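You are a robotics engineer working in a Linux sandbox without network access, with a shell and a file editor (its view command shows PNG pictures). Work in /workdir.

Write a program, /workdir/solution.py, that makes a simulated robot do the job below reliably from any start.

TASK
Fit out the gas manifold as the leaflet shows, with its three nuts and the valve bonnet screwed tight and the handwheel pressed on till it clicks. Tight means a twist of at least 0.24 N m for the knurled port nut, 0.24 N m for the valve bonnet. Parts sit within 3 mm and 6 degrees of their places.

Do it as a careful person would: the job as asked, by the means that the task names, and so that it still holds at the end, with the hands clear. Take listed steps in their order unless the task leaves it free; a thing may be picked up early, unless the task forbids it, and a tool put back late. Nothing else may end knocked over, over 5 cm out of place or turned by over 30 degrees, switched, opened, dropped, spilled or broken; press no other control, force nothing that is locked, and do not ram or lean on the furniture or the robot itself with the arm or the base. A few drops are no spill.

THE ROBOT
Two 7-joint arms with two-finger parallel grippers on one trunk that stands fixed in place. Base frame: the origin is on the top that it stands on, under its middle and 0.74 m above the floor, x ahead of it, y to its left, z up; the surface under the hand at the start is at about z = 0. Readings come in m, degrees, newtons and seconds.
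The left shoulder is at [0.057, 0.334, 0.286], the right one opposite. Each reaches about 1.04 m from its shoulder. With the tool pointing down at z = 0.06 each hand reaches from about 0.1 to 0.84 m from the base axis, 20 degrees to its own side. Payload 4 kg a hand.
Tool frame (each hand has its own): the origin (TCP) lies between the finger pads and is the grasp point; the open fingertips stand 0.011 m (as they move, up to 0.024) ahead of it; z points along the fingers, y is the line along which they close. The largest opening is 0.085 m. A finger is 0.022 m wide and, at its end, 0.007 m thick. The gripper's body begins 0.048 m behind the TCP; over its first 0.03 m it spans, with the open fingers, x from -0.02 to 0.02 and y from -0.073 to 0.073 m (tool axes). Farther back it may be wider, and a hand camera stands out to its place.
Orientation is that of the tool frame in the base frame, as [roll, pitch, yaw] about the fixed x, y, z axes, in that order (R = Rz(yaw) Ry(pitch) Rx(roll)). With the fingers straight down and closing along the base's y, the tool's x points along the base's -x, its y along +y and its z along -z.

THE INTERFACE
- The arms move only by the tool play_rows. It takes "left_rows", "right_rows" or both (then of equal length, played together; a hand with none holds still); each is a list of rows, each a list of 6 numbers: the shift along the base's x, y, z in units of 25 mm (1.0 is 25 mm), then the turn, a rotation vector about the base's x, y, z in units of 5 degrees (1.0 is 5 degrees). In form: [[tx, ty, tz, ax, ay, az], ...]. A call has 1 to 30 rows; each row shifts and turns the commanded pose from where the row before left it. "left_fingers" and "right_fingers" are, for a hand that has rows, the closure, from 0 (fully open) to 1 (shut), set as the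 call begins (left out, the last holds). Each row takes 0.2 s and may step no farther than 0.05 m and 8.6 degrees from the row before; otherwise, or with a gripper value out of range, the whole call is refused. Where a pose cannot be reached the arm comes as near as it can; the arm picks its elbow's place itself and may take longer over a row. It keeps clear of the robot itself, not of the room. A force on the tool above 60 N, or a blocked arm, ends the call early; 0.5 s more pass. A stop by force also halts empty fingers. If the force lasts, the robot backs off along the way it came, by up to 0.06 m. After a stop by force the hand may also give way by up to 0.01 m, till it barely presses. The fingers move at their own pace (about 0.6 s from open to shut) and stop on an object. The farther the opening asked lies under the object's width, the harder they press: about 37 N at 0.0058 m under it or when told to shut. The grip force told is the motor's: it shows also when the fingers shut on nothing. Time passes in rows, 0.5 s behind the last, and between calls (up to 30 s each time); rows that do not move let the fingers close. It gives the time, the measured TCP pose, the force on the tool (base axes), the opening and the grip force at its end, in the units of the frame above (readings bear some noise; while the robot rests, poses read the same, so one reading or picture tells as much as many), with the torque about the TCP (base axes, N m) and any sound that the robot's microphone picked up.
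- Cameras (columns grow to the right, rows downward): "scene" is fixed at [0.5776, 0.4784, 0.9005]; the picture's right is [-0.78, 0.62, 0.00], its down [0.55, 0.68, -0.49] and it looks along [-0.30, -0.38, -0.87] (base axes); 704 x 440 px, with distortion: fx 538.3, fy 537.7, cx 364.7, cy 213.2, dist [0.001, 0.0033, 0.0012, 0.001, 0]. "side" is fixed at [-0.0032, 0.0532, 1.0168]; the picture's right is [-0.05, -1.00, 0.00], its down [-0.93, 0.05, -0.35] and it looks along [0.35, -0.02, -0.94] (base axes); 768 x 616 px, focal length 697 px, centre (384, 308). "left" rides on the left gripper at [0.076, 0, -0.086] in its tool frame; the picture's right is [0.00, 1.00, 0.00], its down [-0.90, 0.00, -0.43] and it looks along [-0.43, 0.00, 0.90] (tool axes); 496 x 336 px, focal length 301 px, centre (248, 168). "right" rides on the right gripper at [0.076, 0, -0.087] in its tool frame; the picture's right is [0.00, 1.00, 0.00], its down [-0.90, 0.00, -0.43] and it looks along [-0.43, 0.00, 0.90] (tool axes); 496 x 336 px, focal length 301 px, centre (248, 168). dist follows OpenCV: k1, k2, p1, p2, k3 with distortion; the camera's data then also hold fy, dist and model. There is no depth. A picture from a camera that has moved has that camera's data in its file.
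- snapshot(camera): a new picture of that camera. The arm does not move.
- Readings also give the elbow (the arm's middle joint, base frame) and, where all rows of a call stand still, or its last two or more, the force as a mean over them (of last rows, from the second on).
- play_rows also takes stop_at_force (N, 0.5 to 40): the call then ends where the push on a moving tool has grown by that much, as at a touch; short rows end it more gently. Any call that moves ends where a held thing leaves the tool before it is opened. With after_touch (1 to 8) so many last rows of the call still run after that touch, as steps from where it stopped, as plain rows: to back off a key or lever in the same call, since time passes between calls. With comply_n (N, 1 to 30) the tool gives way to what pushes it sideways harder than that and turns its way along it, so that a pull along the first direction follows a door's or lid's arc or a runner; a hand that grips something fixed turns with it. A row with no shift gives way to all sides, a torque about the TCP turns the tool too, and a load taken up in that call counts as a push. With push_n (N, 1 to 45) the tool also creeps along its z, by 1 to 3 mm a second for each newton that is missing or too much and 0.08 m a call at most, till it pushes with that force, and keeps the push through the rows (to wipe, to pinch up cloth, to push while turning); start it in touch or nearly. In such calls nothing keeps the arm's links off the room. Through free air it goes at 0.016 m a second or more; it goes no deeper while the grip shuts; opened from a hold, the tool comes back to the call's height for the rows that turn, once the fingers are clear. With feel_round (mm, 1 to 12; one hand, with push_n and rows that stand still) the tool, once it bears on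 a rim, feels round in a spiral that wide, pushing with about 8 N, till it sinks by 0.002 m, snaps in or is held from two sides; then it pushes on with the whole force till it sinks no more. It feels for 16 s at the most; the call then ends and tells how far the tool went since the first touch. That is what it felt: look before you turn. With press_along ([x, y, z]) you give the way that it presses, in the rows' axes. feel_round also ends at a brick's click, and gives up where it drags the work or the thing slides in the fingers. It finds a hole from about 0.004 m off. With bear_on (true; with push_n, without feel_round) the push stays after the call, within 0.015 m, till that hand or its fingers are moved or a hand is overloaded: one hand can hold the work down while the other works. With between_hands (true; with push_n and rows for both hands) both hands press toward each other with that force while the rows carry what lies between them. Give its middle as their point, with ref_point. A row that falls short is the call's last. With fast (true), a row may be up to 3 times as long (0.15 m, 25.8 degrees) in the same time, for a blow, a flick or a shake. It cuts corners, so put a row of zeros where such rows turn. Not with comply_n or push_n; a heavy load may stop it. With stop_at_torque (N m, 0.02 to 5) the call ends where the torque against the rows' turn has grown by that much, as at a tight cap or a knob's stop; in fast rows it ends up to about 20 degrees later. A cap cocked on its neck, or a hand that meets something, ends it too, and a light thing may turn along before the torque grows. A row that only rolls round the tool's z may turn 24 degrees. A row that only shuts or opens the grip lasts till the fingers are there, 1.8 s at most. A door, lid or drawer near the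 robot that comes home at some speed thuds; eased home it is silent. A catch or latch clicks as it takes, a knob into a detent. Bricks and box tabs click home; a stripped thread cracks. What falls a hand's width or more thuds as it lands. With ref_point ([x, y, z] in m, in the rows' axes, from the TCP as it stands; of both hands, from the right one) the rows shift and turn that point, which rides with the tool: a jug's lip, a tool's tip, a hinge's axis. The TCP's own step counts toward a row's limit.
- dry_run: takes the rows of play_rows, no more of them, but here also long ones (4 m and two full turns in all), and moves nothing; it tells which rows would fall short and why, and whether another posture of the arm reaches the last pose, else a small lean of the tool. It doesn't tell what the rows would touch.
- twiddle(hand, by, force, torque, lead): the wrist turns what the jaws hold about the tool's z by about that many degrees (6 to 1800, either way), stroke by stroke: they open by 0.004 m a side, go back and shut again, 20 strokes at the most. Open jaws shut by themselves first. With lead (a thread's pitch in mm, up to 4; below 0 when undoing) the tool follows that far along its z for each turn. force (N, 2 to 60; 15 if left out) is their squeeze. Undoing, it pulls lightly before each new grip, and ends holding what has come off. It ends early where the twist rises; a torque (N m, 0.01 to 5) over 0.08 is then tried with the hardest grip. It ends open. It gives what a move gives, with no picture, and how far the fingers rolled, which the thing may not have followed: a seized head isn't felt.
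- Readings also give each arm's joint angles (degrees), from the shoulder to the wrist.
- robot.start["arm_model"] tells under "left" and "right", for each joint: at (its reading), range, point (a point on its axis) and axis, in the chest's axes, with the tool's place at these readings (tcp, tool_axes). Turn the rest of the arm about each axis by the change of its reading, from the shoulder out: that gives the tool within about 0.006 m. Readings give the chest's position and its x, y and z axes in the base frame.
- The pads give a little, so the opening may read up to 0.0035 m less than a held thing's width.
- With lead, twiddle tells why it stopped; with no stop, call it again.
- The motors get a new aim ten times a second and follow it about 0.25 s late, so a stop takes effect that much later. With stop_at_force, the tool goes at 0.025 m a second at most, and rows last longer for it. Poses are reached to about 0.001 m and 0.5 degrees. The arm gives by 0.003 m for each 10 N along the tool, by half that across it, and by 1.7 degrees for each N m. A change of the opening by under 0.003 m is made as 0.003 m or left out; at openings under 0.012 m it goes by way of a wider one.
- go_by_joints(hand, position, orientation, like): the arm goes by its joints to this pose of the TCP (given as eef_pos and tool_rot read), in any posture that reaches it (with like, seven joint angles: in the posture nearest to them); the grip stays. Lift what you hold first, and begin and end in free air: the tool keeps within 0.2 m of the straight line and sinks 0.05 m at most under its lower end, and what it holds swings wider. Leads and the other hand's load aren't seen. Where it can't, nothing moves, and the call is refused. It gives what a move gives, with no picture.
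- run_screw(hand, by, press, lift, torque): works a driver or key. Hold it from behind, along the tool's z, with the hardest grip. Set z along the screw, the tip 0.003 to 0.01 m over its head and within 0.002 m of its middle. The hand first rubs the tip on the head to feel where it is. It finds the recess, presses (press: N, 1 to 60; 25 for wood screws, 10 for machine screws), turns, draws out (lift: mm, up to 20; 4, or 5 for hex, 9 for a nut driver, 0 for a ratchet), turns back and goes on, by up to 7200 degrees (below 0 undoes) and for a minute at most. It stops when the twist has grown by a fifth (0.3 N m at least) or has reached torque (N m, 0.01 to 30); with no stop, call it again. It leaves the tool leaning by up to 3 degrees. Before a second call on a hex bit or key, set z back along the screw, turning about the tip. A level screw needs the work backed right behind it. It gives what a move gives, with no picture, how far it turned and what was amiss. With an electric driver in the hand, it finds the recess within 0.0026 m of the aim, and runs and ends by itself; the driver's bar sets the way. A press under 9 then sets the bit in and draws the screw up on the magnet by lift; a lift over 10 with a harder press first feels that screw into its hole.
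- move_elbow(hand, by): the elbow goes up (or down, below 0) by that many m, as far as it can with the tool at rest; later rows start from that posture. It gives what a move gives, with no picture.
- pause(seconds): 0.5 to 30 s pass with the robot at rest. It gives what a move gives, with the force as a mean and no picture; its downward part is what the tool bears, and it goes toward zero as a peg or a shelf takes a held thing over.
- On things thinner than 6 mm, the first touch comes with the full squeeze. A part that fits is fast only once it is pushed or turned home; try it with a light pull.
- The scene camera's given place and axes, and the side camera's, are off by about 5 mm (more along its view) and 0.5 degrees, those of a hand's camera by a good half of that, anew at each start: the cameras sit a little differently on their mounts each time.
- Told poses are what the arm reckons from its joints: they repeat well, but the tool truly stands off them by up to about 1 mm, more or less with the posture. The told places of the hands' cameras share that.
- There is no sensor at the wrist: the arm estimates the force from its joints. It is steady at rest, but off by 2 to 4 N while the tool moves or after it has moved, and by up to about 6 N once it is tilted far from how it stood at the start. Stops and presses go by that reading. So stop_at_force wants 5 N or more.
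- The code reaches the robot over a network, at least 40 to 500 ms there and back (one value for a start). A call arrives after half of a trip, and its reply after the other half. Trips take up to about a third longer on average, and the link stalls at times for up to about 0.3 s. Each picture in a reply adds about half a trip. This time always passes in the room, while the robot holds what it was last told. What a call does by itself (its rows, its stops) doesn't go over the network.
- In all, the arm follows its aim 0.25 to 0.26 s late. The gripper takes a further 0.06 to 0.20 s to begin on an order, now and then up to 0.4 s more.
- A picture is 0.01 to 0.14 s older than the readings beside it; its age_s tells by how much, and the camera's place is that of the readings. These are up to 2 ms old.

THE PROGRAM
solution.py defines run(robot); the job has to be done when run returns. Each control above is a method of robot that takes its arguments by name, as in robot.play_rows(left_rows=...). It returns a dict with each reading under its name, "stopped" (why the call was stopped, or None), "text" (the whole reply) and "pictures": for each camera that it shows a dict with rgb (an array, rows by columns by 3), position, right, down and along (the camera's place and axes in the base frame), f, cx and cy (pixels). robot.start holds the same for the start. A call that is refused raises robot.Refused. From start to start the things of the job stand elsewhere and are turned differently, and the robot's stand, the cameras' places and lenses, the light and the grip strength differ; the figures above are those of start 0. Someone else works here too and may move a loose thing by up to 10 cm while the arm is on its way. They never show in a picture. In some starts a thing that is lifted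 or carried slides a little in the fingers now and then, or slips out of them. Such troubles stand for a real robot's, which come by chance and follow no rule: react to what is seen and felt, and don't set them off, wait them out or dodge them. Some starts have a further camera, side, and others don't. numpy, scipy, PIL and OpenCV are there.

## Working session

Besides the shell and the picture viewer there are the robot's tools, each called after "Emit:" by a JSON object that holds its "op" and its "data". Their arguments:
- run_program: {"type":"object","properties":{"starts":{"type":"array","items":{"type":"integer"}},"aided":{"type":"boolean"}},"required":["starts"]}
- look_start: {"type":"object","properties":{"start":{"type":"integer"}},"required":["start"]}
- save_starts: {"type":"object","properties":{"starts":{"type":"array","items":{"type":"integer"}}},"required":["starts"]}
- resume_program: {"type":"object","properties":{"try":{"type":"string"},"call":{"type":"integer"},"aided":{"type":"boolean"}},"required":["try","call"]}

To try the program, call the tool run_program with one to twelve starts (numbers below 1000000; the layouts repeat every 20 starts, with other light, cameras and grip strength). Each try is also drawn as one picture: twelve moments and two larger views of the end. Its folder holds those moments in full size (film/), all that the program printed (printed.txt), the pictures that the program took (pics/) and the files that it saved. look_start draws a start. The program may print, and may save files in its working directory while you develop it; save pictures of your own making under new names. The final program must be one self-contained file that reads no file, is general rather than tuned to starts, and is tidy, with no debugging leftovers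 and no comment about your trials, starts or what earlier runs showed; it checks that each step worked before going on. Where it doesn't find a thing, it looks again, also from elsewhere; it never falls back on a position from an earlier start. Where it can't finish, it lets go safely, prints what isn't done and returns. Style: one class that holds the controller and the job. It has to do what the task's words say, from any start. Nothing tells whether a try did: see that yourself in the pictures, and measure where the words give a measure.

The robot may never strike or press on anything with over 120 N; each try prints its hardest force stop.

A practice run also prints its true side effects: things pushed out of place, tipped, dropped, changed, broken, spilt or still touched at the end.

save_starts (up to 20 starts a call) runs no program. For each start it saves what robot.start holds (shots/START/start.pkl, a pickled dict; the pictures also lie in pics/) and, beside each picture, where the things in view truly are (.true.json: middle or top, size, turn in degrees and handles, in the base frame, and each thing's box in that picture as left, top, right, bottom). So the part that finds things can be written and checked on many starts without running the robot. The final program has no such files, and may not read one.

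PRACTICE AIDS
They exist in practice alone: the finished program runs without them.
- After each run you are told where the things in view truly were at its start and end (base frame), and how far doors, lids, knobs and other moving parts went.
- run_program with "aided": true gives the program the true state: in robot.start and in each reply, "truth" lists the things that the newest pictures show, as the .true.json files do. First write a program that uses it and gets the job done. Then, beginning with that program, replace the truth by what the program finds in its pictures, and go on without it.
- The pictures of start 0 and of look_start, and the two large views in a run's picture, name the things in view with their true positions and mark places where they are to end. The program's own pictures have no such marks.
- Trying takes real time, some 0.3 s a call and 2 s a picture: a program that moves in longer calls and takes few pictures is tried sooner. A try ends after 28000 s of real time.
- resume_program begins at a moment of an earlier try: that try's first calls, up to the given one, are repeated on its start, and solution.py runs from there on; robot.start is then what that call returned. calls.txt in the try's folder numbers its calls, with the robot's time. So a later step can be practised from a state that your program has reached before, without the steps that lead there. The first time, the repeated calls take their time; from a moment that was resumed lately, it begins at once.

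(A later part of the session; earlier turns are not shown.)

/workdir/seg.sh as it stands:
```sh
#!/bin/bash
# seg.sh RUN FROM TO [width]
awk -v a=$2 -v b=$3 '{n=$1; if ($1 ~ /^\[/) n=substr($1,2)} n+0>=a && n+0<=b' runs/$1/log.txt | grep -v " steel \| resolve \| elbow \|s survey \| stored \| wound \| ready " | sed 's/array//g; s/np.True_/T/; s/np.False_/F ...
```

Emit:
{"op": "run_program", "data": {"starts": [40,41,42,43,44,45,46,47,48,49], "aided": false}}

```text
start 40: the program ran to its end; ended at 1390 s after 730 calls; force stops 0; side effects: none; picture: runs/026_start40/film.png
truly, at the start (base frame, m): seal ring middle [0.36, 0.37, 0.021], turned -90.0 degrees; brass ferrule middle [0.234, 0.398, 0.017], turned 16.0 degrees; copper inlet pipe middle [0.46, 0.268, 0.049], turned -90.0 degrees; seal ring middle [0.36, 0.315, 0.021], turned -90.0 degrees; brass ferrule middle [0.317, 0.395, 0.017], turned -88.0 degrees; ceramic probe tube middle [0.46, 0.372, 0.049], turned -90.0 degrees; seal ring middle [0.36, 0.26, 0.021], turned -90.0 degrees; brass ferrule middle [0.172, 0.146, 0.007], turned 53.0 degrees; blanking rod middle [0.46, 0.32, 0.049], turned -90.0 degrees; valve poppet middle [0.331, -0.313, 0.024], turned -156.0 degrees; knurled port nut middle [0.187, -0.267, 0.017], turned -131.0 degrees; knurled port nut middle [0.25, 0.097, 0.022], turned 75.0 degrees; knurled port nut middle [0.281, -0.332, 0.022], turned -139.0 degrees; valve bonnet middle [0.465, -0.257, 0.031], turned -144.0 degrees; valve handwheel middle [0.378, -0.325, 0.019], turned 12.0 degrees; tape carton middle [0.684, 0.29, 0.49], turned -88.0 degrees
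truly, at the end (base frame, m): brass ferrule middle [0.414, -0.009, 0.103], turned -84.0 degrees; copper inlet pipe middle [0.415, 0.151, 0.111], turned -105.0 degrees; seal ring middle [0.415, 0.071, 0.094], turned -123.0 degrees; brass ferrule middle [0.415, 0.071, 0.103], turned -143.0 degrees; ceramic probe tube middle [0.414, 0.071, 0.111], turned -135.0 degrees; brass ferrule middle [0.415, 0.151, 0.103], turned 67.0 degrees; blanking rod middle [0.414, -0.009, 0.111], turned -140.0 degrees; valve poppet middle [0.414, -0.089, 0.095], turned -127.0 degrees; knurled port nut middle [0.415, 0.071, 0.102], turned 131.0 degrees; knurled port nut middle [0.415, 0.151, 0.102], turned 90.0 degrees; knurled port nut middle [0.414, -0.009, 0.102], turned -100.0 degrees; valve bonnet middle [0.414, -0.089, 0.11], turned -139.0 degrees; valve handwheel middle [0.414, -0.089, 0.128], turned 43.0 degrees; gas manifold middle [0.415, 0.031, 0.054], turned -90.0 degrees; manifold kit board middle [0.37, 0.03, 0.015], turned -90.0 degrees; tape carton middle [0.684, 0.29, 0.49], turned -88.0 degrees
The manifold is fitted out.

start 41: the program ran to its end; ended at 1668 s after 810 calls; force stops 0; side effects: none; picture: runs/026_start41/film.png
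truly, at the start (base frame, m): seal ring middle [0.36, 0.37, 0.021], turned -90.0 degrees; brass ferrule middle [0.192, 0.349, 0.007], turned -33.0 degrees; copper inlet pipe middle [0.46, 0.268, 0.049], turned -90.0 degrees; seal ring middle [0.36, 0.315, 0.021], turned -90.0 degrees; brass ferrule middle [0.189, 0.123, 0.01], turned 89.0 degrees; ceramic probe tube middle [0.46, 0.372, 0.049], turned -90.0 degrees; seal ring middle [0.36, 0.26, 0.021], turned -90.0 degrees; brass ferrule middle [0.291, -0.037, 0.017], turned -142.0 degrees; blanking rod middle [0.46, 0.32, 0.049], turned -90.0 degrees; valve poppet middle [0.5, -0.264, 0.024], turned -21.0 degrees; knurled port nut middle [0.19, 0.019, 0.017], turned -163.0 degrees; knurled port nut middle [0.182, -0.197, 0.012], turned -105.0 degrees; knurled port nut middle [0.266, -0.323, 0.022], turned -75.0 degrees; valve bonnet middle [0.361, -0.346, 0.031], turned 78.0 degrees; valve handwheel middle [0.445, -0.229, 0.019], turned 76.0 degrees; wool carton middle [0.684, -0.07, 0.495], turned -93.0 degrees
truly, at the end (base frame, m): seal ring middle [0.414, -0.01, 0.094], turned -150.0 degrees; brass ferrule middle [0.414, -0.01, 0.103], turned 20.0 degrees; copper inlet pipe middle [0.414, 0.15, 0.111], turned -105.0 degrees; seal ring middle [0.415, 0.07, 0.094], turned -104.0 degrees; brass ferrule middle [0.414, 0.07, 0.103], turned -49.0 degrees; ceramic probe tube middle [0.414, 0.07, 0.111], turned -130.0 degrees; seal ring middle [0.414, 0.15, 0.094], turned -100.0 degrees; brass ferrule middle [0.414, 0.15, 0.103], turned -142.0 degrees; blanking rod middle [0.414, -0.01, 0.111], turned -120.0 degrees; valve poppet middle [0.413, -0.09, 0.095], turned -2.0 degrees; knurled port nut middle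 [0.414, 0.15, 0.102], turned -123.0 degrees; knurled port nut middle [0.414, 0.07, 0.102], turned -103.0 degrees; knurled port nut middle [0.414, -0.01, 0.102], turned -69.0 degrees; valve bonnet middle [0.414, -0.09, 0.11], turned 91.0 degrees; valve handwheel middle [0.414, -0.09, 0.128], turned 101.0 degrees; gas manifold middle [0.414, 0.03, 0.054], turned -90.0 degrees
The manifold is fitted out.

start 42: the program ran to its end; ended at 1267 s after 706 calls; force stops 0; side effects: none; picture: runs/026_start42/film.png
truly, at the start (base frame, m): seal ring middle [0.36, 0.27, 0.021], turned -90.0 degrees; brass ferrule middle [0.194, 0.056, 0.011], turned 82.0 degrees; copper inlet pipe middle [0.46, 0.168, 0.049], turned -90.0 degrees; seal ring middle [0.36, 0.215, 0.021], turned -90.0 degrees; brass ferrule middle [0.287, 0.05, 0.017], turned 120.0 degrees; ceramic probe tube middle [0.46, 0.272, 0.049], turned -90.0 degrees; seal ring middle [0.36, 0.16, 0.021], turned -90.0 degrees; brass ferrule middle [0.283, -0.018, 0.017], turned 65.0 degrees; blanking rod middle [0.46, 0.22, 0.049], turned -90.0 degrees; valve poppet middle [0.446, -0.357, 0.024], turned -135.0 degrees; knurled port nut middle [0.318, -0.297, 0.022], turned 83.0 degrees; knurled port nut middle [0.191, -0.058, 0.018], turned 32.0 degrees; knurled port nut middle [0.218, -0.226, 0.022], turned -104.0 degrees; valve bonnet middle [0.443, -0.476, 0.026], turned -172.0 degrees; valve handwheel middle [0.526, -0.403, 0.019], turned -40.0 degrees; gas manifold middle [0.415, -0.07, 0.054], turned -90.0 degrees
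truly, at the end (base frame, m): brass ferrule middle [0.415, -0.11, 0.103], turned 143.0 degrees; copper inlet pipe middle [0.414, 0.05, 0.111], turned -105.0 degrees; brass ferrule middle [0.414, 0.05, 0.103], turned 132.0 degrees; ceramic probe tube middle [0.414, -0.03, 0.111], turned -131.0 degrees; brass ferrule middle [0.414, -0.03, 0.103], turned 48.0 degrees; blanking rod middle [0.414, -0.11, 0.111], turned -130.0 degrees; valve poppet middle [0.415, -0.19, 0.095], turned -109.0 degrees; knurled port nut middle [0.414, -0.11, 0.102], turned 96.0 degrees; knurled port nut middle [0.414, 0.05, 0.102], turned -35.0 degrees; knurled port nut middle [0.414, -0.03, 0.102], turned -87.0 degrees; valve bonnet middle [0.415, -0.19, 0.11], turned -119.0 degrees; valve handwheel middle [0.415, -0.19, 0.128], turned -5.0 degrees; gas manifold middle [0.414, -0.07, 0.054], turned -90.0 degrees; manifold kit board middle [0.37, -0.07, 0.015], turned -90.0 degrees; gel carton middle [0.689, -0.41, 0.508], turned -88.0 degrees; fuse carton middle [0.695, -0.29, 0.483], turned -86.0 degrees
The manifold is fitted out.

start 43: the program ran to its end; ended at 1193 s after 686 calls; force stops 0; side effects: none; picture: runs/026_start43/film.png
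truly, at the start (base frame, m): seal ring middle [0.31, 0.32, 0.021], turned -90.0 degrees; brass ferrule middle [0.127, 0.155, 0.007], turned -120.0 degrees; copper inlet pipe middle [0.41, 0.218, 0.049], turned -90.0 degrees; seal ring middle [0.31, 0.265, 0.021], turned -90.0 degrees; brass ferrule middle [0.245, 0.324, 0.017], turned -153.0 degrees; ceramic probe tube middle [0.41, 0.322, 0.049], turned -90.0 degrees; seal ring middle [0.31, 0.21, 0.021], turned -90.0 degrees; brass ferrule middle [0.229, 0.156, 0.017], turned 165.0 degrees; blanking rod middle [0.41, 0.27, 0.049], turned -90.0 degrees; valve poppet middle [0.479, -0.276, 0.024], turned 141.0 degrees; knurled port nut middle [0.233, 0.107, 0.022], turned 17.0 degrees; knurled port nut middle [0.168, -0.113, 0.022], turned -90.0 degrees; knurled port nut middle [0.162, -0.241, 0.022], turned 148.0 degrees; valve bonnet middle [0.465, -0.367, 0.031], turned -43.0 degrees; valve handwheel middle [0.35, -0.425, 0.011], turned 73.0 degrees; tape carton middle [0.634, 0.24, 0.49], turned -88.0 degrees
truly, at the end (base frame, m): seal ring middle [0.365, -0.06, 0.094], turned -133.0 degrees; brass ferrule middle [0.365, 0.021, 0.103], turned -132.0 degrees; copper inlet pipe middle [0.366, 0.101, 0.111], turned -115.0 degrees; seal ring middle [0.365, 0.021, 0.094], turned -132.0 degrees; brass ferrule middle [0.365, -0.06, 0.103], turned 137.0 degrees; ceramic probe tube middle [0.365, 0.021, 0.111], turned -145.0 degrees; seal ring middle [0.366, 0.101, 0.094], turned -100.0 degrees; brass ferrule middle [0.366, 0.101, 0.103], turned -176.0 degrees; blanking rod middle [0.364, -0.06, 0.111], turned -146.0 degrees; valve poppet middle [0.364, -0.14, 0.095], turned 170.0 degrees; knurled port nut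 middle [0.366, 0.1, 0.102], turned 7.0 degrees; knurled port nut middle [0.365, 0.02, 0.102], turned -117.0 degrees; knurled port nut middle [0.364, -0.06, 0.102], turned 132.0 degrees; valve bonnet middle [0.364, -0.14, 0.11], turned -22.0 degrees; valve handwheel middle [0.364, -0.14, 0.128], turned 169.0 degrees; tape carton middle [0.634, 0.24, 0.49], turned -88.0 degrees
The manifold is fitted out.

start 44: the program ran to its end; ended at 1451 s after 818 calls; force stops 0; side effects: none; picture: runs/026_start44/film.png
truly, at the start (base frame, m): seal ring middle [0.31, 0.32, 0.021], turned -90.0 degrees; brass ferrule middle [0.191, 0.212, 0.017], turned 154.0 degrees; copper inlet pipe middle [0.41, 0.218, 0.049], turned -90.0 degrees; seal ring middle [0.31, 0.265, 0.021], turned -90.0 degrees; brass ferrule middle [0.153, 0.384, 0.007], turned -99.0 degrees; ceramic probe tube middle [0.41, 0.322, 0.049], turned -90.0 degrees; seal ring middle [0.31, 0.21, 0.021], turned -90.0 degrees; brass ferrule middle [0.129, 0.281, 0.007], turned -151.0 degrees; blanking rod middle [0.41, 0.27, 0.049], turned -90.0 degrees; valve poppet middle [0.352, -0.274, 0.024], turned 23.0 degrees; knurled port nut middle [0.184, -0.138, 0.022], turned -86.0 degrees; knurled port nut middle [0.126, 0.074, 0.012], turned 129.0 degrees; knurled port nut middle [0.173, -0.244, 0.022], turned -143.0 degrees; valve bonnet middle [0.455, -0.367, 0.031], turned -108.0 degrees; valve handwheel middle [0.325, -0.35, 0.019], turned 14.0 degrees; manifold leaflet middle [0.59, -0.02, 0.133], turned -90.0 degrees
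truly, at the end (base frame, m): seal ring middle [0.364, 0.02, 0.094], turned -126.0 degrees; brass ferrule middle [0.363, -0.06, 0.103], turned 154.0 degrees; copper inlet pipe middle [0.365, 0.1, 0.111], turned -98.0 degrees; seal ring middle [0.363, -0.06, 0.094], turned 100.0 degrees; brass ferrule middle [0.364, 0.02, 0.103], turned 12.0 degrees; ceramic probe tube middle [0.364, 0.019, 0.111], turned -125.0 degrees; seal ring middle [0.364, 0.1, 0.094], turned -102.0 degrees; brass ferrule middle [0.364, 0.1, 0.103], turned -66.0 degrees; blanking rod middle [0.363, -0.06, 0.111], turned -126.0 degrees; valve poppet middle [0.363, -0.14, 0.095], turned 45.0 degrees; knurled port nut middle [0.364, 0.02, 0.102], turned -115.0 degrees; knurled port nut middle [0.364, 0.1, 0.102], turned 145.0 degrees; knurled port nut middle [0.364, -0.06, 0.102], turned -154.0 degrees; valve bonnet middle [0.363, -0.14, 0.11], turned -94.0 degrees; valve handwheel middle [0.363, -0.14, 0.128], turned 54.0 degrees; gas manifold middle [0.364, -0.02, 0.054], turned -90.0 degrees
The manifold is fitted out.

start 45: the program ran to its end; ended at 1276 s after 720 calls; force stops 0; side effects: none; picture: runs/026_start45/film.png
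truly, at the start (base frame, m): seal ring middle [0.36, 0.37, 0.021], turned -90.0 degrees; brass ferrule middle [0.261, 0.065, 0.017], turned -27.0 degrees; copper inlet pipe middle [0.46, 0.268, 0.049], turned -90.0 degrees; seal ring middle [0.36, 0.315, 0.021], turned -90.0 degrees; brass ferrule middle [0.259, 0.128, 0.017], turned -64.0 degrees; ceramic probe tube middle [0.46, 0.372, 0.049], turned -90.0 degrees; seal ring middle [0.36, 0.26, 0.021], turned -90.0 degrees; brass ferrule middle [0.175, 0.397, 0.007], turned 166.0 degrees; blanking rod middle [0.46, 0.32, 0.049], turned -90.0 degrees; valve poppet middle [0.362, -0.312, 0.024], turned 142.0 degrees; knurled port nut middle [0.184, -0.064, 0.012], turned -115.0 degrees; knurled port nut middle [0.262, -0.311, 0.022], turned 61.0 degrees; knurled port nut middle [0.171, -0.2, 0.012], turned 27.0 degrees; valve bonnet middle [0.464, -0.276, 0.031], turned 47.0 degrees; valve handwheel middle [0.339, -0.23, 0.019], turned 142.0 degrees; gas manifold middle [0.415, 0.03, 0.054], turned -90.0 degrees
truly, at the end (base frame, m): seal ring middle [0.414, -0.01, 0.094], turned -144.0 degrees; brass ferrule middle [0.415, 0.07, 0.103], turned -8.0 degrees; copper inlet pipe middle [0.415, 0.15, 0.111], turned -110.0 degrees; seal ring middle [0.414, 0.07, 0.094], turned -126.0 degrees; brass ferrule middle [0.415, 0.15, 0.103], turned -55.0 degrees; ceramic probe tube middle [0.414, 0.07, 0.111], turned -131.0 degrees; seal ring middle [0.415, 0.15, 0.094], turned -100.0 degrees; brass ferrule middle [0.414, -0.009, 0.103], turned -170.0 degrees; blanking rod middle [0.414, -0.01, 0.111], turned -130.0 degrees; valve poppet middle [0.413, -0.089, 0.095], turned 171.0 degrees; knurled port nut middle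 [0.415, 0.15, 0.102], turned -144.0 degrees; knurled port nut middle [0.414, -0.01, 0.102], turned 63.0 degrees; knurled port nut middle [0.414, 0.07, 0.102], turned 24.0 degrees; valve bonnet middle [0.413, -0.09, 0.11], turned 46.0 degrees; valve handwheel middle [0.413, -0.09, 0.128], turned 152.0 degrees; gas manifold middle [0.414, 0.03, 0.054], turned -90.0 degrees
The manifold is fitted out.

start 46: the program ran to its end; ended at 1601 s after 713 calls; force stops 0; side effects: none; picture: runs/026_start46/film.png
truly, at the start (base frame, m): seal ring middle [0.36, 0.37, 0.021], turned -90.0 degrees; brass ferrule middle [0.186, 0.163, 0.01], turned 92.0 degrees; copper inlet pipe middle [0.46, 0.268, 0.049], turned -90.0 degrees; seal ring middle [0.36, 0.315, 0.021], turned -90.0 degrees; brass ferrule middle [0.278, 0.242, 0.017], turned 60.0 degrees; ceramic probe tube middle [0.46, 0.372, 0.049], turned -90.0 degrees; seal ring middle [0.36, 0.26, 0.021], turned -90.0 degrees; brass ferrule middle [0.242, 0.432, 0.007], turned 67.0 degrees; blanking rod middle [0.46, 0.32, 0.049], turned -90.0 degrees; valve poppet middle [0.529, -0.35, 0.024], turned -23.0 degrees; knurled port nut middle [0.308, -0.25, 0.022], turned 2.0 degrees; knurled port nut middle [0.186, -0.197, 0.012], turned 128.0 degrees; knurled port nut middle [0.286, 0.028, 0.022], turned 54.0 degrees; valve bonnet middle [0.437, -0.223, 0.031], turned -112.0 degrees; valve handwheel middle [0.335, -0.333, 0.019], turned -104.0 degrees; gas manifold middle [0.415, 0.03, 0.054], turned -90.0 degrees
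truly, at the end (base frame, m): seal ring middle [0.414, -0.01, 0.094], turned -150.0 degrees; brass ferrule middle [0.414, 0.07, 0.103], turned 4.0 degrees; copper inlet pipe middle [0.415, 0.15, 0.111], turned -115.0 degrees; seal ring middle [0.414, 0.07, 0.094], turned -120.0 degrees; brass ferrule middle [0.415, 0.15, 0.103], turned 49.0 degrees; ceramic probe tube middle [0.414, 0.07, 0.111], turned -137.0 degrees; seal ring middle [0.415, 0.15, 0.094], turned -108.0 degrees; brass ferrule middle [0.414, -0.01, 0.103], turned -42.0 degrees; blanking rod middle [0.414, -0.01, 0.111], turned -132.0 degrees; valve poppet middle [0.413, -0.09, 0.095], turned 16.0 degrees; knurled port nut middle [0.414, 0.07, 0.102], turned 4.0 degrees; knurled port nut middle [0.414, -0.01, 0.102], turned 136.0 degrees; knurled port nut middle [0.414, 0.15, 0.102], turned 59.0 degrees; valve bonnet middle [0.413, -0.09, 0.11], turned -109.0 degrees; valve handwheel middle [0.413, -0.09, 0.128], turned -64.0 degrees; gas manifold middle [0.414, 0.03, 0.054], turned -90.0 degrees
The manifold is fitted out.

start 47: the program ran to its end; ended at 1423 s after 769 calls; force stops 0; side effects: none; picture: runs/026_start47/film.png
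truly, at the start (base frame, m): seal ring middle [0.36, 0.22, 0.021], turned -90.0 degrees; brass ferrule middle [0.293, 0.249, 0.017], turned 78.0 degrees; copper inlet pipe middle [0.46, 0.118, 0.049], turned -90.0 degrees; seal ring middle [0.36, 0.165, 0.021], turned -90.0 degrees; brass ferrule middle [0.309, 0.197, 0.017], turned 16.0 degrees; ceramic probe tube middle [0.46, 0.222, 0.049], turned -90.0 degrees; seal ring middle [0.36, 0.11, 0.021], turned -90.0 degrees; brass ferrule middle [0.244, -0.032, 0.017], turned -71.0 degrees; blanking rod middle [0.46, 0.17, 0.049], turned -90.0 degrees; valve poppet middle [0.334, -0.418, 0.024], turned 69.0 degrees; knurled port nut middle [0.225, -0.212, 0.022], turned -17.0 degrees; knurled port nut middle [0.217, -0.436, 0.022], turned -90.0 degrees; knurled port nut middle [0.265, -0.082, 0.022], turned 133.0 degrees; valve bonnet middle [0.594, -0.404, 0.015], turned -16.0 degrees; valve handwheel middle [0.5, -0.483, 0.019], turned 159.0 degrees; manifold leaflet middle [0.64, -0.12, 0.133], turned -90.0 degrees
truly, at the end (base frame, m): seal ring middle [0.413, -0.159, 0.094], turned -124.0 degrees; brass ferrule middle [0.413, -0.08, 0.103], turned 42.0 degrees; copper inlet pipe middle [0.413, 0.0, 0.111], turned -95.0 degrees; seal ring middle [0.413, -0.08, 0.094], turned -118.0 degrees; brass ferrule middle [0.413, -0.159, 0.103], turned 3.0 degrees; ceramic probe tube middle [0.413, -0.079, 0.111], turned -125.0 degrees; seal ring middle [0.413, 0.0, 0.094], turned -90.0 degrees; brass ferrule middle [0.413, 0.0, 0.103], turned -97.0 degrees; blanking rod middle [0.413, -0.159, 0.111], turned -135.0 degrees; valve poppet middle [0.413, -0.24, 0.095], turned 103.0 degrees; knurled port nut middle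 [0.413, -0.08, 0.102], turned -57.0 degrees; knurled port nut middle [0.413, -0.16, 0.102], turned -38.0 degrees; knurled port nut middle [0.413, 0.0, 0.102], turned 99.0 degrees; valve bonnet middle [0.413, -0.24, 0.11], turned -41.0 degrees; valve handwheel middle [0.413, -0.24, 0.128], turned -157.0 degrees; gas manifold middle [0.413, -0.12, 0.054], turned -90.0 degrees
The manifold is fitted out.

start 48: the program ran to its end; ended at 980 s after 560 calls; force stops 0; side effects: none; picture: runs/026_start48/film.png
truly, at the start (base frame, m): seal ring middle [0.31, 0.37, 0.021], turned -90.0 degrees; brass ferrule middle [0.158, 0.209, 0.017], turned 174.0 degrees; copper inlet pipe middle [0.41, 0.268, 0.049], turned -90.0 degrees; seal ring middle [0.31, 0.315, 0.021], turned -90.0 degrees; brass ferrule middle [0.128, 0.057, 0.007], turned -51.0 degrees; ceramic probe tube middle [0.41, 0.372, 0.049], turned -90.0 degrees; seal ring middle [0.31, 0.26, 0.021], turned -90.0 degrees; brass ferrule middle [0.165, 0.383, 0.017], turned 4.0 degrees; blanking rod middle [0.41, 0.32, 0.049], turned -90.0 degrees; valve poppet middle [0.333, -0.229, 0.024], turned 95.0 degrees; knurled port nut middle [0.23, 0.076, 0.022], turned -148.0 degrees; knurled port nut middle [0.157, -0.198, 0.022], turned 12.0 degrees; knurled port nut middle [0.216, -0.322, 0.022], turned -38.0 degrees; valve bonnet middle [0.363, -0.328, 0.031], turned -39.0 degrees; valve handwheel middle [0.383, -0.228, 0.019], turned 22.0 degrees; gas manifold middle [0.365, 0.03, 0.054], turned -90.0 degrees
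truly, at the end (base frame, m): seal ring middle [0.366, 0.07, 0.094], turned -139.0 degrees; brass ferrule middle [0.366, 0.15, 0.103], turned -141.0 degrees; copper inlet pipe middle [0.387, 0.248, 0.016], turned 14.0 degrees; seal ring middle [0.366, -0.01, 0.094], turned 36.0 degrees; brass ferrule middle [0.366, 0.071, 0.103], turned -21.0 degrees; ceramic probe tube middle [0.41, 0.372, 0.049], turned -90.0 degrees; seal ring middle [0.366, 0.15, 0.094], turned -100.0 degrees; brass ferrule middle [0.365, -0.01, 0.103], turned -71.0 degrees; blanking rod middle [0.409, 0.32, 0.049], turned -92.0 degrees; valve poppet middle [0.333, -0.229, 0.024], turned 95.0 degrees; knurled port nut middle [0.23, 0.076, 0.022], turned -148.0 degrees; knurled port nut middle [0.157, -0.198, 0.022], turned 12.0 degrees; knurled port nut middle [0.216, -0.322, 0.022], turned -38.0 degrees; valve bonnet middle [0.363, -0.328, 0.031], turned -39.0 degrees; valve handwheel middle [0.383, -0.228, 0.019], turned 22.0 degrees; gas manifold middle [0.366, 0.03, 0.054], turned -90.0 degrees
Stopped: no grasp was found for the copper pipe.
Not done: copper pipe at GAS, ceramic tube at PROBE, blanking rod at BLANK, nut at GAS, nut at PROBE, nut at BLANK, poppet at VENT, bonnet at VENT, handwheel at VENT

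start 49: the program ran to its end; ended at 1260 s after 699 calls; force stops 0; side effects: none; picture: runs/026_start49/film.png
truly, at the start (base frame, m): seal ring middle [0.36, 0.32, 0.021], turned -90.0 degrees; brass ferrule middle [0.292, 0.348, 0.017], turned -56.0 degrees; copper inlet pipe middle [0.46, 0.218, 0.049], turned -90.0 degrees; seal ring middle [0.36, 0.265, 0.021], turned -90.0 degrees; brass ferrule middle [0.186, 0.065, 0.007], turned 73.0 degrees; ceramic probe tube middle [0.46, 0.322, 0.049], turned -90.0 degrees; seal ring middle [0.36, 0.21, 0.021], turned -90.0 degrees; brass ferrule middle [0.194, 0.123, 0.007], turned 48.0 degrees; blanking rod middle [0.46, 0.27, 0.049], turned -90.0 degrees; valve poppet middle [0.526, -0.27, 0.024], turned 104.0 degrees; knurled port nut middle [0.255, 0.034, 0.022], turned 62.0 degrees; knurled port nut middle [0.218, -0.283, 0.022], turned 111.0 degrees; knurled port nut middle [0.249, -0.101, 0.022], turned -118.0 degrees; valve bonnet middle [0.368, -0.277, 0.031], turned 49.0 degrees; valve handwheel middle [0.339, -0.385, 0.019], turned -138.0 degrees; tape carton middle [0.684, 0.24, 0.49], turned -88.0 degrees
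truly, at the end (base frame, m): seal ring middle [0.415, -0.06, 0.094], turned -134.0 degrees; brass ferrule middle [0.415, -0.06, 0.103], turned -134.0 degrees; copper inlet pipe middle [0.415, 0.1, 0.111], turned -115.0 degrees; seal ring middle [0.415, 0.02, 0.094], turned -126.0 degrees; brass ferrule middle [0.414, 0.02, 0.103], turned 89.0 degrees; ceramic probe tube middle [0.414, 0.02, 0.111], turned -128.0 degrees; seal ring middle [0.415, 0.1, 0.094], turned -102.0 degrees; brass ferrule middle [0.415, 0.1, 0.103], turned 80.0 degrees; blanking rod middle [0.414, -0.06, 0.111], turned -135.0 degrees; valve poppet middle [0.415, -0.14, 0.095], turned 133.0 degrees; knurled port nut middle [0.415, 0.1, 0.102], turned 61.0 degrees; knurled port nut middle [0.414, -0.06, 0.102], turned 112.0 degrees; knurled port nut middle [0.415, 0.02, 0.102], turned -151.0 degrees; valve bonnet middle [0.414, -0.14, 0.11], turned 52.0 degrees; valve handwheel middle [0.414, -0.14, 0.128], turned -98.0 degrees; gas manifold middle [0.415, -0.02, 0.054], turned -90.0 degrees
The manifold is fitted out.
```

```bash
cd /workdir; grep -c TROUBLE runs/026_*/log.txt; grep -E "TROUBLE|LOST" runs/026_*/log.txt | cut -c1-200; awk '/STEP \(.copper/{f=1} f' runs/026_start48/log.txt | cut -c1-220 | grep -v "steel" | head -70
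```

```text
runs/026_start40/log.txt:0
runs/026_start41/log.txt:1
runs/026_start42/log.txt:0
runs/026_start43/log.txt:0
runs/026_start44/log.txt:3
runs/026_start45/log.txt:0
runs/026_start46/log.txt:0
runs/026_start47/log.txt:2
runs/026_start48/log.txt:12
runs/026_start49/log.txt:0
runs/026_start41/log.txt:257 p61 518s TROUBLE there is no place to put the ferrule down
runs/026_start44/log.txt:121 p37 216s LOST ring [0.3265 0.0327 0.1387] 0.0137
runs/026_start44/log.txt:121 p37 216s TROUBLE the ring is not in the fingers
runs/026_start44/log.txt:132 p39 232s TROUBLE the fingers missed the ring
runs/026_start44/log.txt:241 p63 414s LOST ferrule [0.3338 0.1081 0.1426] 0.0133
runs/026_start44/log.txt:241 p63 414s TROUBLE the ferrule is not in the fingers
runs/026_start47/log.txt:221 p56 398s LOST ferrule [0.3598 0.1 0.1703] 0.014
runs/026_start47/log.txt:221 p56 398s TROUBLE the ferrule is not in the fingers
runs/026_start47/log.txt:617 p122 1135s LOST bonnet [ 0.4883 -0.4286 0.0685] 0.0296
runs/026_start47/log.txt:617 p122 1135s TROUBLE the bonnet is not in the fingers
runs/026_start48/log.txt:122 p37 230s LOST ring [0.3212 0.1687 0.1356] 0.0136
runs/026_start48/log.txt:122 p37 230s TROUBLE the ring is not in the fingers
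runs/026_start48/log.txt:191 p53 348s LOST ring [0.3184 0.2151 0.0699] 0.0136
runs/026_start48/log.txt:191 p53 348s TROUBLE the ring is not in the fingers
runs/026_start48/log.txt:216 p61 385s LOST ring [0.3131 0.2102 0.0699] 0.014
runs/026_start48/log.txt:216 p61 385s TROUBLE the ring is not in the fingers
runs/026_start48/log.txt:257 p78 468s TROUBLE no loose ring was found
runs/026_start48/log.txt:280 p86 504s LOST ring [0.3067 0.2068 0.0703] 0.014
runs/026_start48/log.txt:280 p86 504s TROUBLE the ring is not in the fingers
runs/026_start48/log.txt:473 p127 823s LOST copper pipe [0.3792 0.1569 0.2104] 0.0012
runs/026_start48/log.txt:473 p127 823s TROUBLE the copper pipe is not in the fingers
runs/026_start48/log.txt:513 p134 894s LOST copper pipe [0.3689 0.2418 0.0791] 0.006
runs/026_start48/log.txt:513 p134 894s TROUBLE the copper pipe is not in the fingers
runs/026_start48/log.txt:526 p140 909s TROUBLE no grasp was found for the copper pipe
runs/026_start48/log.txt:534 p143 925s TROUBLE no grasp was found for the copper pipe
runs/026_start48/log.txt:542 p146 940s TROUBLE no grasp was found for the copper pipe
runs/026_start48/log.txt:550 p149 956s TROUBLE no grasp was found for the copper pipe
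runs/026_start48/log.txt:558 p152 971s TROUBLE no grasp was found for the copper pipe
462 p125 802s STEP ('copper pipe', 'GAS')
465 p126 806s inspected copper pipe [0.4107 0.268 0.0489] 8.0915e-05 [0. 0. 1.] 0.5773 
465 p126 806s grasp left [ 0.4107 0.268 0.0856 300. 0. ] 1.7722e-05 0.8075
468 p127 810s  last look [-0.0001 0.0001 -0. ] 0.6480 [-0.0003 -0.0004 -0.0004]
471 p127 820s  gripped 0.012 [0.0001 0.0004 0.0003] 15.9
472 p127 821s  lifted [-0.0003 0. 0.037 ] 
   [473 play_rows] stopped in row 10 (left hand): the held thing left the tool; the commanded pose is now the measured one ['heard: thud']
473 p127 823s  play short left [ 0.3656 0.1105 0.2032 270. 0. ] [0.3792 0.1569 0.2104] True [] [44.7, 14.1, 19.8, 110.3, -5.2, 56.6, -121.2]
473 p127 823s LOST copper pipe [0.3792 0.1569 0.2104] 0.0012
473 p127 823s TROUBLE the copper pipe is not in the fingers
473 p127 823s STEP ('copper pipe', 'GAS')
480 p127 836s  square up False 0.0087 [ 0. 0.0004 -0.0006] [0.9, -1.0, -0.3] 
488 p127 851s  square up False 0.0092 [-0.0002 -0.0001 -0.0004] [1.4, -0.9, 0.3] 
490 p127 854s fell into place False
494 p129 858s stored [0.3109 0.2604 0.0209] {'ring': 0.0}
494 p129 858s stored [0.311 0.3154 0.0209] {'ring': 0.0}
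494 p129 858s stored [0.3112 0.3704 0.0209] {'ring': 0.0}
494 p129 858s stored [0.4109 0.2681 0.0489] {'copper pipe': 0.0, 'ceramic tube': 0.4, 'blanking rod': 0.3612}
494 p129 858s stored [0.411 0.3201 0.0489] {'copper pipe': 0.0, 'ceramic tube': 0.0, 'blanking rod': 0.6143}
494 p129 858s stored [0.4112 0.3721 0.0489] {'copper pipe': 0.0, 'ceramic tube': 0.8314, 'blanking rod': 0.0}
496 p130 860s survey left [0.3777 0.152 0.0299] 621 [('nut', [0.233, 0.074]), ('nut', [0.158, -0.201]), ('nut', [0.218, -0.33]), ('handwheel', [0.385, -0.22]), ('poppet', [0.333, -0.227]), ('bonnet', [0.369, -0.324]), ('
504 p133 872s  resolve copper pipe [(6, 0.17), (0, 0.07), (80, 0.62), (100, 0.63), (100, 0.43), (81, 0.42), (91, 0.43), (80, 0.62)]
504 p133 872s inspected copper pipe [0.3701 0.2345 0.0232] 80.4168 [ 0.1648 -0.9722 0.1665] 0.6260 
504 p133 872s turning plan {'cost': 24.4026, 'hand': 'left', 'pose': array([ 0.3689, 0.2418, 0.0436, -80.3784, 5. ]), 'width': 0.0116, 'pitch': 10, 'stands': np.False_} [-0.0091 -0. 0.0196]
508 p133 887s  elbow left [0.204 0.201 0.66 ] [0.2249 0.2677 0.6681] [0.2101, 0.2218, 0.664] [-0.0004 -0.0001 -0.0009]
509 p134 887s  last look [0.0005 0.0004 0. ] 0.6766 [-0.0004 -0.0001 -0.0009]
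512 p134 892s  gripped 0.0115 [-0.0003 0.0001 0.0003] 21.7
   [513 play_rows] stopped in row 4 (left hand): the held thing left the tool; the commanded pose is now the measured one []
513 p134 894s  play short left [ 0.3694 0.2422 0.0786 279.5087 5. ] [0.3689 0.2418 0.0791] True [] [36.9, 26.8, 22.3, 126.3, -10.1, 31.3, -107.5]
513 p134 894s LOST copper pipe [0.3689 0.2418 0.0791] 0.006
513 p134 894s TROUBLE the copper pipe is not in the fingers
513 p134 894s STEP ('copper pipe', 'GAS')
517 p136 897s stored [0.3109 0.2604 0.0209] {'ring': 0.0}
517 p136 897s stored [0.311 0.3154 0.0209] {'ring': 0.0}
517 p136 897s stored [0.3112 0.3704 0.0209] {'ring': 0.0}
517 p136 897s stored [0.4109 0.2681 0.0489] {'copper pipe': 0.0, 'ceramic tube': 0.7015, 'blanking rod': 0.0840}
517 p136 897s stored [0.411 0.3201 0.0489] {'copper pipe': 0.0, 'ceramic tube': 0.0, 'blanking rod': 0.9156}
517 p136 897s stored [0.4112 0.3721 0.0489] {'copper pipe': 0.0, 'ceramic tube': 0.4295, 'blanking rod': 0.1358}
519 p137 900s survey left [0.3627 0.2508 0.0299] 650 [('nut', [0.233, 0.074]), ('nut', [0.158, -0.201]), ('nut', [0.218, -0.33]), ('handwheel', [0.385, -0.22]), ('poppet', [0.333, -0.227]), ('bonnet', [0.369, -0.324]), (
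526 p140 909s  resolve copper pipe [(2, 0.17), (2, 0.14), (92, 0.68), (89, 0.67), (89, 0.68), (89, 0.68), (92, 0.68), (89, 0.67)]
526 p140 909s inspected copper pipe [0.3879 0.2482 0.0177] 88.5267 [ 0.2365 -0.9713 0.0257] 0.6774 
526 p140 909s TROUBLE no grasp was found for the copper pipe
526 p140 909s STEP ('copper pipe', 'GAS')
534 p143 925s  resolve copper pipe [(4, 0.16), (3, 0.17), (90, 0.71), (90, 0.7), (79, 0.56), (90, 0.71), (90, 0.7), (81, 0.51)]
534 p143 925s inspected copper pipe [0.3886 0.2477 0.0169] 90.4545 [ 0.238 -0.9712 -0.0079] 0.7085 
534 p143 925s TROUBLE no grasp was found for the copper pipe
534 p143 925s STEP ('copper pipe', 'GAS')
542 p146 940s  resolve copper pipe [(3, 0.16), (1, 0.16), (91, 0.66), (89, 0.66), (85, 0.58), (87, 0.53), (89, 0.66), (91, 0.66)]
542 p146 940s inspected copper pipe [0.388 0.2481 0.0174] 88.6238 [ 0.236 -0.9715 0.024 ] 0.6600 
542 p146 940s TROUBLE no grasp was found for the copper pipe
542 p146 940s STEP ('copper pipe', 'GAS')
550 p149 956s  resolve copper pipe [(2, 0.22), (2, 0.18), (91, 0.7), (88, 0.7), (85, 0.45), (91, 0.7), (88, 0.7), (82, 0.59)]
550 p149 956s inspected copper pipe [0.388 0.2482 0.0168] 88.4734 [ 0.2364 -0.9713 0.0266] 0.7007 
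550 p149 956s TROUBLE no grasp was found for the copper pipe
550 p149 956s STEP ('copper pipe', 'GAS')
558 p152 971s  resolve copper pipe [(3, 0.17), (1, 0.16), (92, 0.71), (88, 0.7), (88, 0.7), (90, 0.45), (92, 0.71), (88, 0.7)]
558 p152 971s inspected copper pipe [0.3881 0.2482 0.0168] 87.7540 [ 0.2377 -0.9705 0.0392] 0.7127 
558 p152 971s TROUBLE no grasp was found for the copper pipe
559 p152 978s wound left [-22.8239 1.9529 -27.3 -0.832 7.3 0.4792 -8.3761]
560 p152 980s ready left [ 0.39 0.3996 0.2096 50.1 -0.1 ] [-11.7, 10.8, 0.5, 114.1, 0.0, 55.0, 142.1]
560 p152 980s END cpu 104.6384
```

View /workdir/runs/026_start48/film.png

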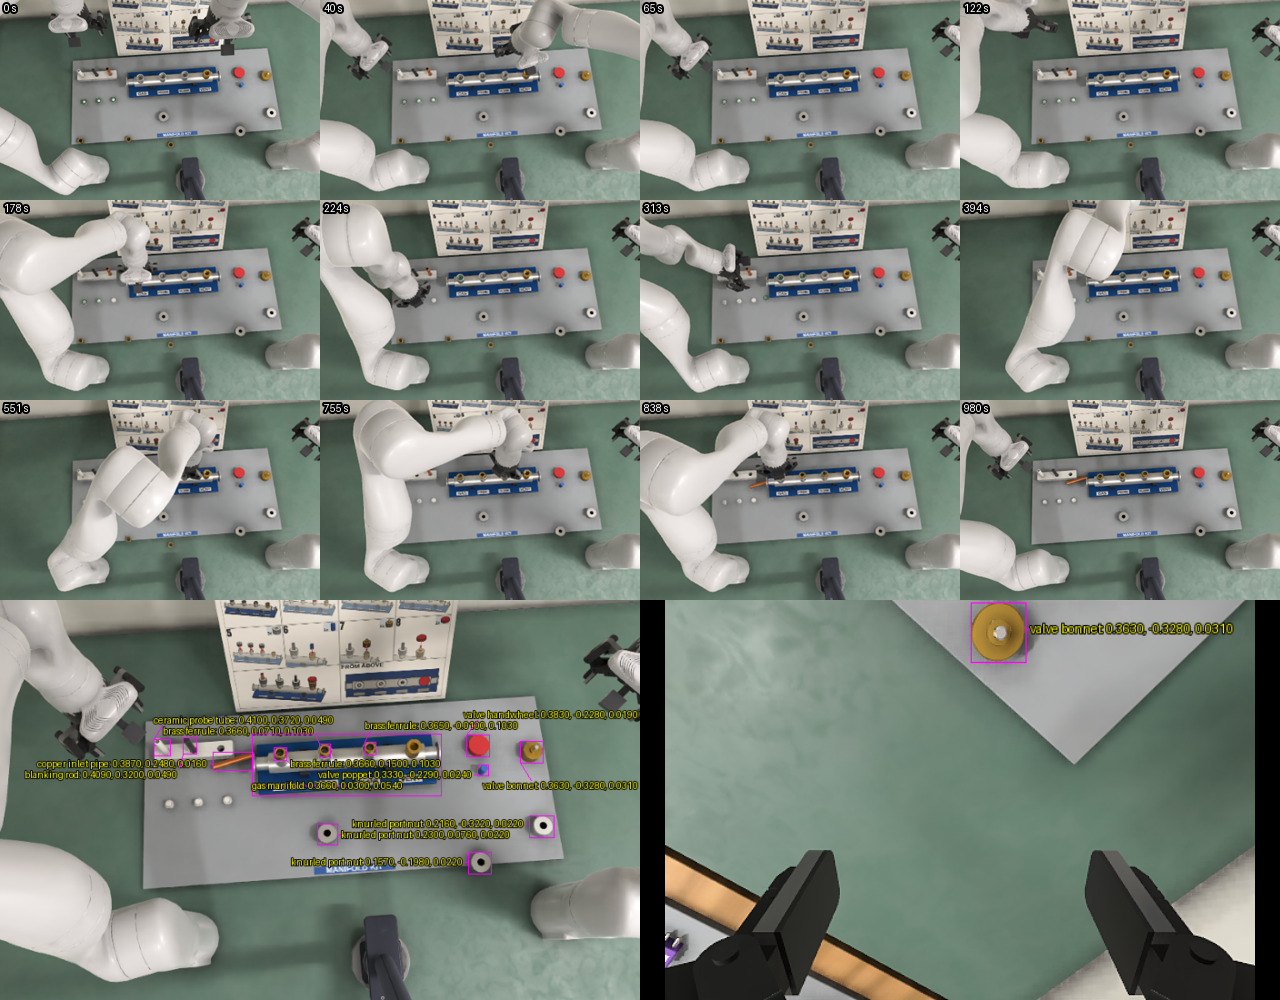

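```bash
cd /workdir; for s in 40 44 47 48; do echo == $s; grep -E "gripped" runs/026_start$s/log.txt | awk '{printf "%s/%s ", $5, $NF}'; echo; done; ./seg.sh 026_start48 112 310 200 | grep -vE "steel|stored|survey|resolve|elbow"
```

```text
== 40
0.019/29.4 0.0197/29.1 0.0197/26.0 0.0197/26.3 0.0197/25.9 0.0197/26.2 0.0119/23.0 0.0119/25.1 0.0119/22.2 0.0357/30.3 0.036/29.2 0.036/29.5 0.036/29.2 0.0139/22.2 0.0357/29.4 0.0422/30.1 
== 44
0.0191/22.4 0.0194/20.2 0.0151/5.4 0.0194/19.9 0.0148/1.7 0.0194/20.1 0.0194/19.8 0.0194/17.0 0.0194/19.9 0.0194/16.9 0.0194/19.4 0.0119/20.0 0.0119/17.0 0.0119/16.7 0.036/23.0 0.0356/23.3 0.036/23.0 0.014/19.5 0.036/22.8 0.0421/22.4 
== 47
0.0195/26.2 0.0192/26.3 0.0192/26.3 0.0195/26.3 0.0195/26.3 0.0195/26.3 0.0195/26.8 0.012/22.8 0.012/23.4 0.012/23.8 0.0359/26.0 0.0356/26.5 0.0356/29.5 0.0135/23.5 0.0359/29.8 0.0359/30.0 0.0359/33.6 0.0359/33.5 0.0416/26.2 
== 48
0.0191/36.2 0.0196/35.7 0.0196/35.8 0.014/0.5 0.0145/1.8 0.0145/0.7 0.0147/1.1 0.0196/35.9 0.0196/27.5 0.0196/35.7 0.0196/35.9 0.012/15.9 0.0115/21.7 
114 p36 217s inspected ring [.3101 .3153 .0209] 1.4589e-05 [-. -. 1.] .8555 
114 p36 217s grasp left [ .3101 .3153 .0424 210. . ] -1.4527e-05 2.7752
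117 p37 220s  last look [-.0001 . -. ] .8601 [-.0004 .0002 -.0002]
120 p37 226s  gripped .0196 [.0007 . .0002] 35.7
121 p37 228s  lifted [-.0006 . .0217] 
   [122 play_rows] row 9 (left hand): the held thing left the tool
122 p37 230s  play short left [ .3273 .0805 .139 165. -. ] [.3212 .1687 .1356] True [] [55.5, 16.2, 29.2, 127.0, -12.1, 39.3, -19.8]
122 p37 230s LOST ring [.3212 .1687 .1356] .0136
122 p37 230s TROUBLE the ring is not in the fingers
122 p37 230s STEP ('ring', 'PROBE')
125 p38 234s inspected ring [.3103 .3702 .0209] 1.3032e-05 [-. -. 1.] .8566 
125 p38 234s grasp left [ .3103 .3702 .0424 230. . ] -1.3040e-05 2.7872
128 p39 237s  last look [-.0002 -.0003 -. ] .8496 [-.0004 .0008 -.0001]
131 p39 243s  gripped .0196 [ .0002 -.0004 .0006] 35.8
132 p39 244s  lifted [.0002 . .0221] 
134 p40 248s  held [ .0002 -.0002 .0225] [ .0045 .0001 -1. ] was [.0002 . .0221] [.54, .54, .55, .55, .56, .53, .51, .45, .46, .39] 
134 p40 248s  guide port [ .0002 -.0002 . ] .6980
135 p40 251s  above [.0001 .0003 .0004] 
136 p40 252s  down 
142 p40 264s  square up False .0097 [-.0002 -.0011 .0024] [.4, -.9, 6.1] 
   [149 play_rows] row 16 (left hand): force
149 p40 278s  play short left [ .3656 .0707 .1207 179.9007 . ] [.365 .0702 .122 ] True [] [57.6, 27.6, 24.1, 111.2, -15.7, 44.7, -24.6]
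150 p40 280s  square up False .0145 [-.0003 -.0002 .0023] [.7, -.4, 1.2] 
157 p42 287s verify ring PROBE [.0005 .0001] .0004 1.2378 .7780 
157 p42 287s STEP ('ring', 'BLANK')
177 p51 317s inspected ring [.3177 .2156 .0119] 3.3818e-05 [. . 1.] .6557 
177 p51 317s grasp left [ .3177 .2156 .0347 310. . ] 2.2205e-05 10.7777
184 p52 339s  last look [ .0005 -.0006 . ] .7726 [ .0012 .0013 -.0002]
   [187 play_rows] row 5 (left hand): force
187 p52 344s  play short left [ .3182 .215 .0317 309.8003 . ] [.3181 .2152 .0334] True [] [36.4, 30.6, 16.8, 137.5, -34.1, 15.1, -118.6]
189 p52 346s  gripped .014 [-.0013 .0007 -.0002] .5
191 p53 348s  green .0 
191 p53 348s LOST ring [.3184 .2151 .0699] .0136
191 p53 348s TROUBLE the ring is not in the fingers
192 p53 351s STEP ('ring', 'BLANK')
206 p59 368s inspected ring [.3127 .2103 .0119] 4.4983e-05 [-. . 1.] .6922 
206 p59 368s grasp left [ .3127 .2103 .0347 320. . ] 4.3770e-05 6.0648
209 p60 376s  last look [.0001 .0005 . ] .7701 [.0003 .0002 .0006]
   [212 play_rows] row 5 (left hand): force
212 p60 382s  play short left [ .3128 .2108 .0317 320.0997 . ] [.3133 .2099 .0333] True [] [35.1, 30.4, 12.9, 137.4, -26.1, 14.5, -138.5]
214 p60 384s  gripped .0145 [-.0013 -.0013 -.0003] 1.8
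216 p61 385s  green .0 
216 p61 385s LOST ring [.3131 .2102 .0699] .014
216 p61 385s TROUBLE the ring is not in the fingers
217 p61 388s STEP ('ring', 'BLANK')
257 p78 468s TROUBLE no loose ring was found
257 p78 468s STEP ('ring', 'BLANK')
271 p84 491s inspected ring [.3064 .2069 .0119] 5.9151e-06 [-. -. 1.] .6731 
271 p84 491s grasp left [ .3064 .2069 .0347 350. . ] 1.9310e-06 6.9778
274 p85 496s  last look [ .0006 -.0001 . ] .8150 [ .0005 -.0002 -.0012]
278 p85 502s  gripped .0145 [-.0006 .0008 -.0005] .7
280 p86 504s  green .0 
280 p86 504s LOST ring [.3067 .2068 .0703] .014
280 p86 504s TROUBLE the ring is not in the fingers
280 p86 504s STEP ('ring', 'BLANK')
293 p92 522s inspected ring [.3089 .2154 .012 ] 3.7595e-05 [-. . 1.] .7742 
293 p92 522s grasp left [ .3089 .2154 .0347 160. . ] -3.7603e-05 8.6166
297 p93 532s  last look [-.0002 -.0002 . ] .8133 [.0014 .0008 .0003]
   [300 play_rows] row 5 (left hand): force
300 p93 538s  play short left [ .3087 .2152 .0317 159.8003 . ] [.3085 .215 .0332] True [] [37.6, 30.4, 17.0, 138.7, -34.8, 14.7, 31.3]
302 p93 540s  gripped .0147 [-.0003 -.0003 -.0001] 1.1
304 p94 541s  green .1176 
304 p94 541s  lifted [.0002 . .0226] 
306 p95 544s  green .1557 
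306 p95 544s  guide port [ .0004 -.0004 . ] .6358
310 p95 550s  above [-.0002 .0003 .0001] 
```

```bash
cd /workdir; ./seg.sh 026_start41 240 285 220 | grep -vE "steel|stored|survey|resolve|elbow"; echo; ./seg.sh 026_start44 115 150 200 | grep -vE "steel|stored|survey|resolve|elbow"; cat pics.py
```

```text
248 p60 497s inspected ferrule [.2559 .1494 .0207] 91.0186 [ .5009 -.8653 -.0178] .5375 
248 p60 497s turning plan {'cost': 2.9314, 'hand': 'left', 'pose': ([ .2639, .1357, .0369, 120.0626, -30. ]), 'width': .0195, 'pitch': 60, 'stands': T} [-.0057 -. .022 ]
253 p61 510s  last look [ .0006 -.0005 -. ] .5257 [ .0005 .0003 -.0006]
256 p61 517s  gripped .0196 [-.0003 .0001 -.0001] 41.3
257 p61 518s  lifted [-.0055 . .0218] 
257 p61 518s TROUBLE there is no place to put the ferrule down
259 p62 522s  held [-.0056 .0002 .0214] [ .8697 -.0013 -.4936] was [-.0055 . .0218] [.5, .5, .53, .53, .52, .54, .41, .4, .35, .43] 
262 p62 529s STEP ('ferrule', 'PROBE')
270 p65 543s inspected ferrule [.2546 .1503 .0206] 89.6500 [ .4995 -.8663 .0061] .4868 
270 p65 543s turning plan {'cost': 2.9970, 'hand': 'left', 'pose': ([ .2632, .1352, .0366, 119.9645, -40. ]), 'width': .0195, 'pitch': 45, 'stands': T} [-.003 . .0234]
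273 p66 555s  last look [ .0006 -.0008 -. ] .5256 [-.0002 -.0002 -.0002]
276 p66 562s  gripped .0196 [-.0003 -.0003 .0004] 36.7
277 p66 564s  lifted [-.0028 . .0238] 
282 p67 575s  held [-.003 .0005 .0221] [ .7545 .0025 -.6563] was [-.0028 . .0238] [.44, .44, .45, .41, .45, .42, .27, .42, .27, .38] 
   [283 play_rows] row 10 (left hand): force
283 p67 579s  play short left [ .2921 .1355 .036 260. 45. ] [.2929 .1358 .0387] True [] [74.3, 52.3, 14.7, 105.6, 17.0, 61.0, -154.5]

116 p37 206s  last look [ .0002 .0001 -. ] .8344 [ . -.0005 .0006]
119 p37 211s  gripped .0194 [-.0001 .0006 .0001] 20.2
120 p37 212s  lifted [-.0002 . .0216] 
   [121 play_rows] row 13 (left hand): the held thing left the tool
121 p37 216s  play short left [ .3266 .0302 .1389 165. -. ] [.3265 .0327 .1387] True [] [66.9, 25.7, 25.9, 110.6, -14.9, 47.1, -18.3]
121 p37 216s LOST ring [.3265 .0327 .1387] .0137
121 p37 216s TROUBLE the ring is not in the fingers
121 p37 216s STEP ('ring', 'PROBE')
124 p38 220s inspected ring [.3096 .32 .0209] 1.2489e-05 [-. -. 1.] .8143 
124 p38 220s grasp left [ .3096 .32 .0424 210. . ] -1.2267e-05 2.7758
127 p39 224s  last look [-.0001 -.0006 -. ] .8455 [ . .0006 -.0002]
130 p39 229s  gripped .0151 [-.0009 .0013 .0001] 5.4
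132 p39 232s TROUBLE the fingers missed the ring
132 p39 232s STEP ('ring', 'PROBE')
135 p40 234s inspected ring [.3106 .3186 .0209] 2.2733e-05 [-. -. 1.] .7647 
135 p40 234s grasp left [ .3106 .3186 .0424 240. . ] -2.2606e-05 3.1530
139 p41 240s  last look [ .0001 -.0001 -. ] .7894 [.0005 .0004 .0005]
142 p41 245s  gripped .0194 [-.0005 -.0001 -.0003] 19.9
143 p41 246s  lifted [.0003 . .0212] 
145 p42 250s  held [.0001 .0005 .0215] [-.0013 .0001 -1. ] was [.0003 . .0212] [.54, .54, .53, .52, .53, .53, .52, .38, .45, .35] 
145 p42 250s  guide port [.0005 .0001 . ] .6800
147 p42 254s  above [-.0003 .0003 -. ] 
148 p42 255s  down 
# python pics.py RUN COLS p1 p2 ... (numbers as in the log's pN)
from off import *
R=records(sys.argv[1]); ims=[]
for a in sys.argv[3:]:
    for i in (range(int(a.split('-')[0]),int(a.split('-')[1])+1) if '-' in a else [int(a)]):
        im=cv2.imdecode(R[i-1]['jpg'],1); cv2.putText(im,str(i),(4,16),0,0.55,(255,255,0),2); ims.append(im)
c=int(sys.argv[2]); w=min(1488//c,992); mosaic(ims,c,'tmp/a.png',(w,w*336//496))
```

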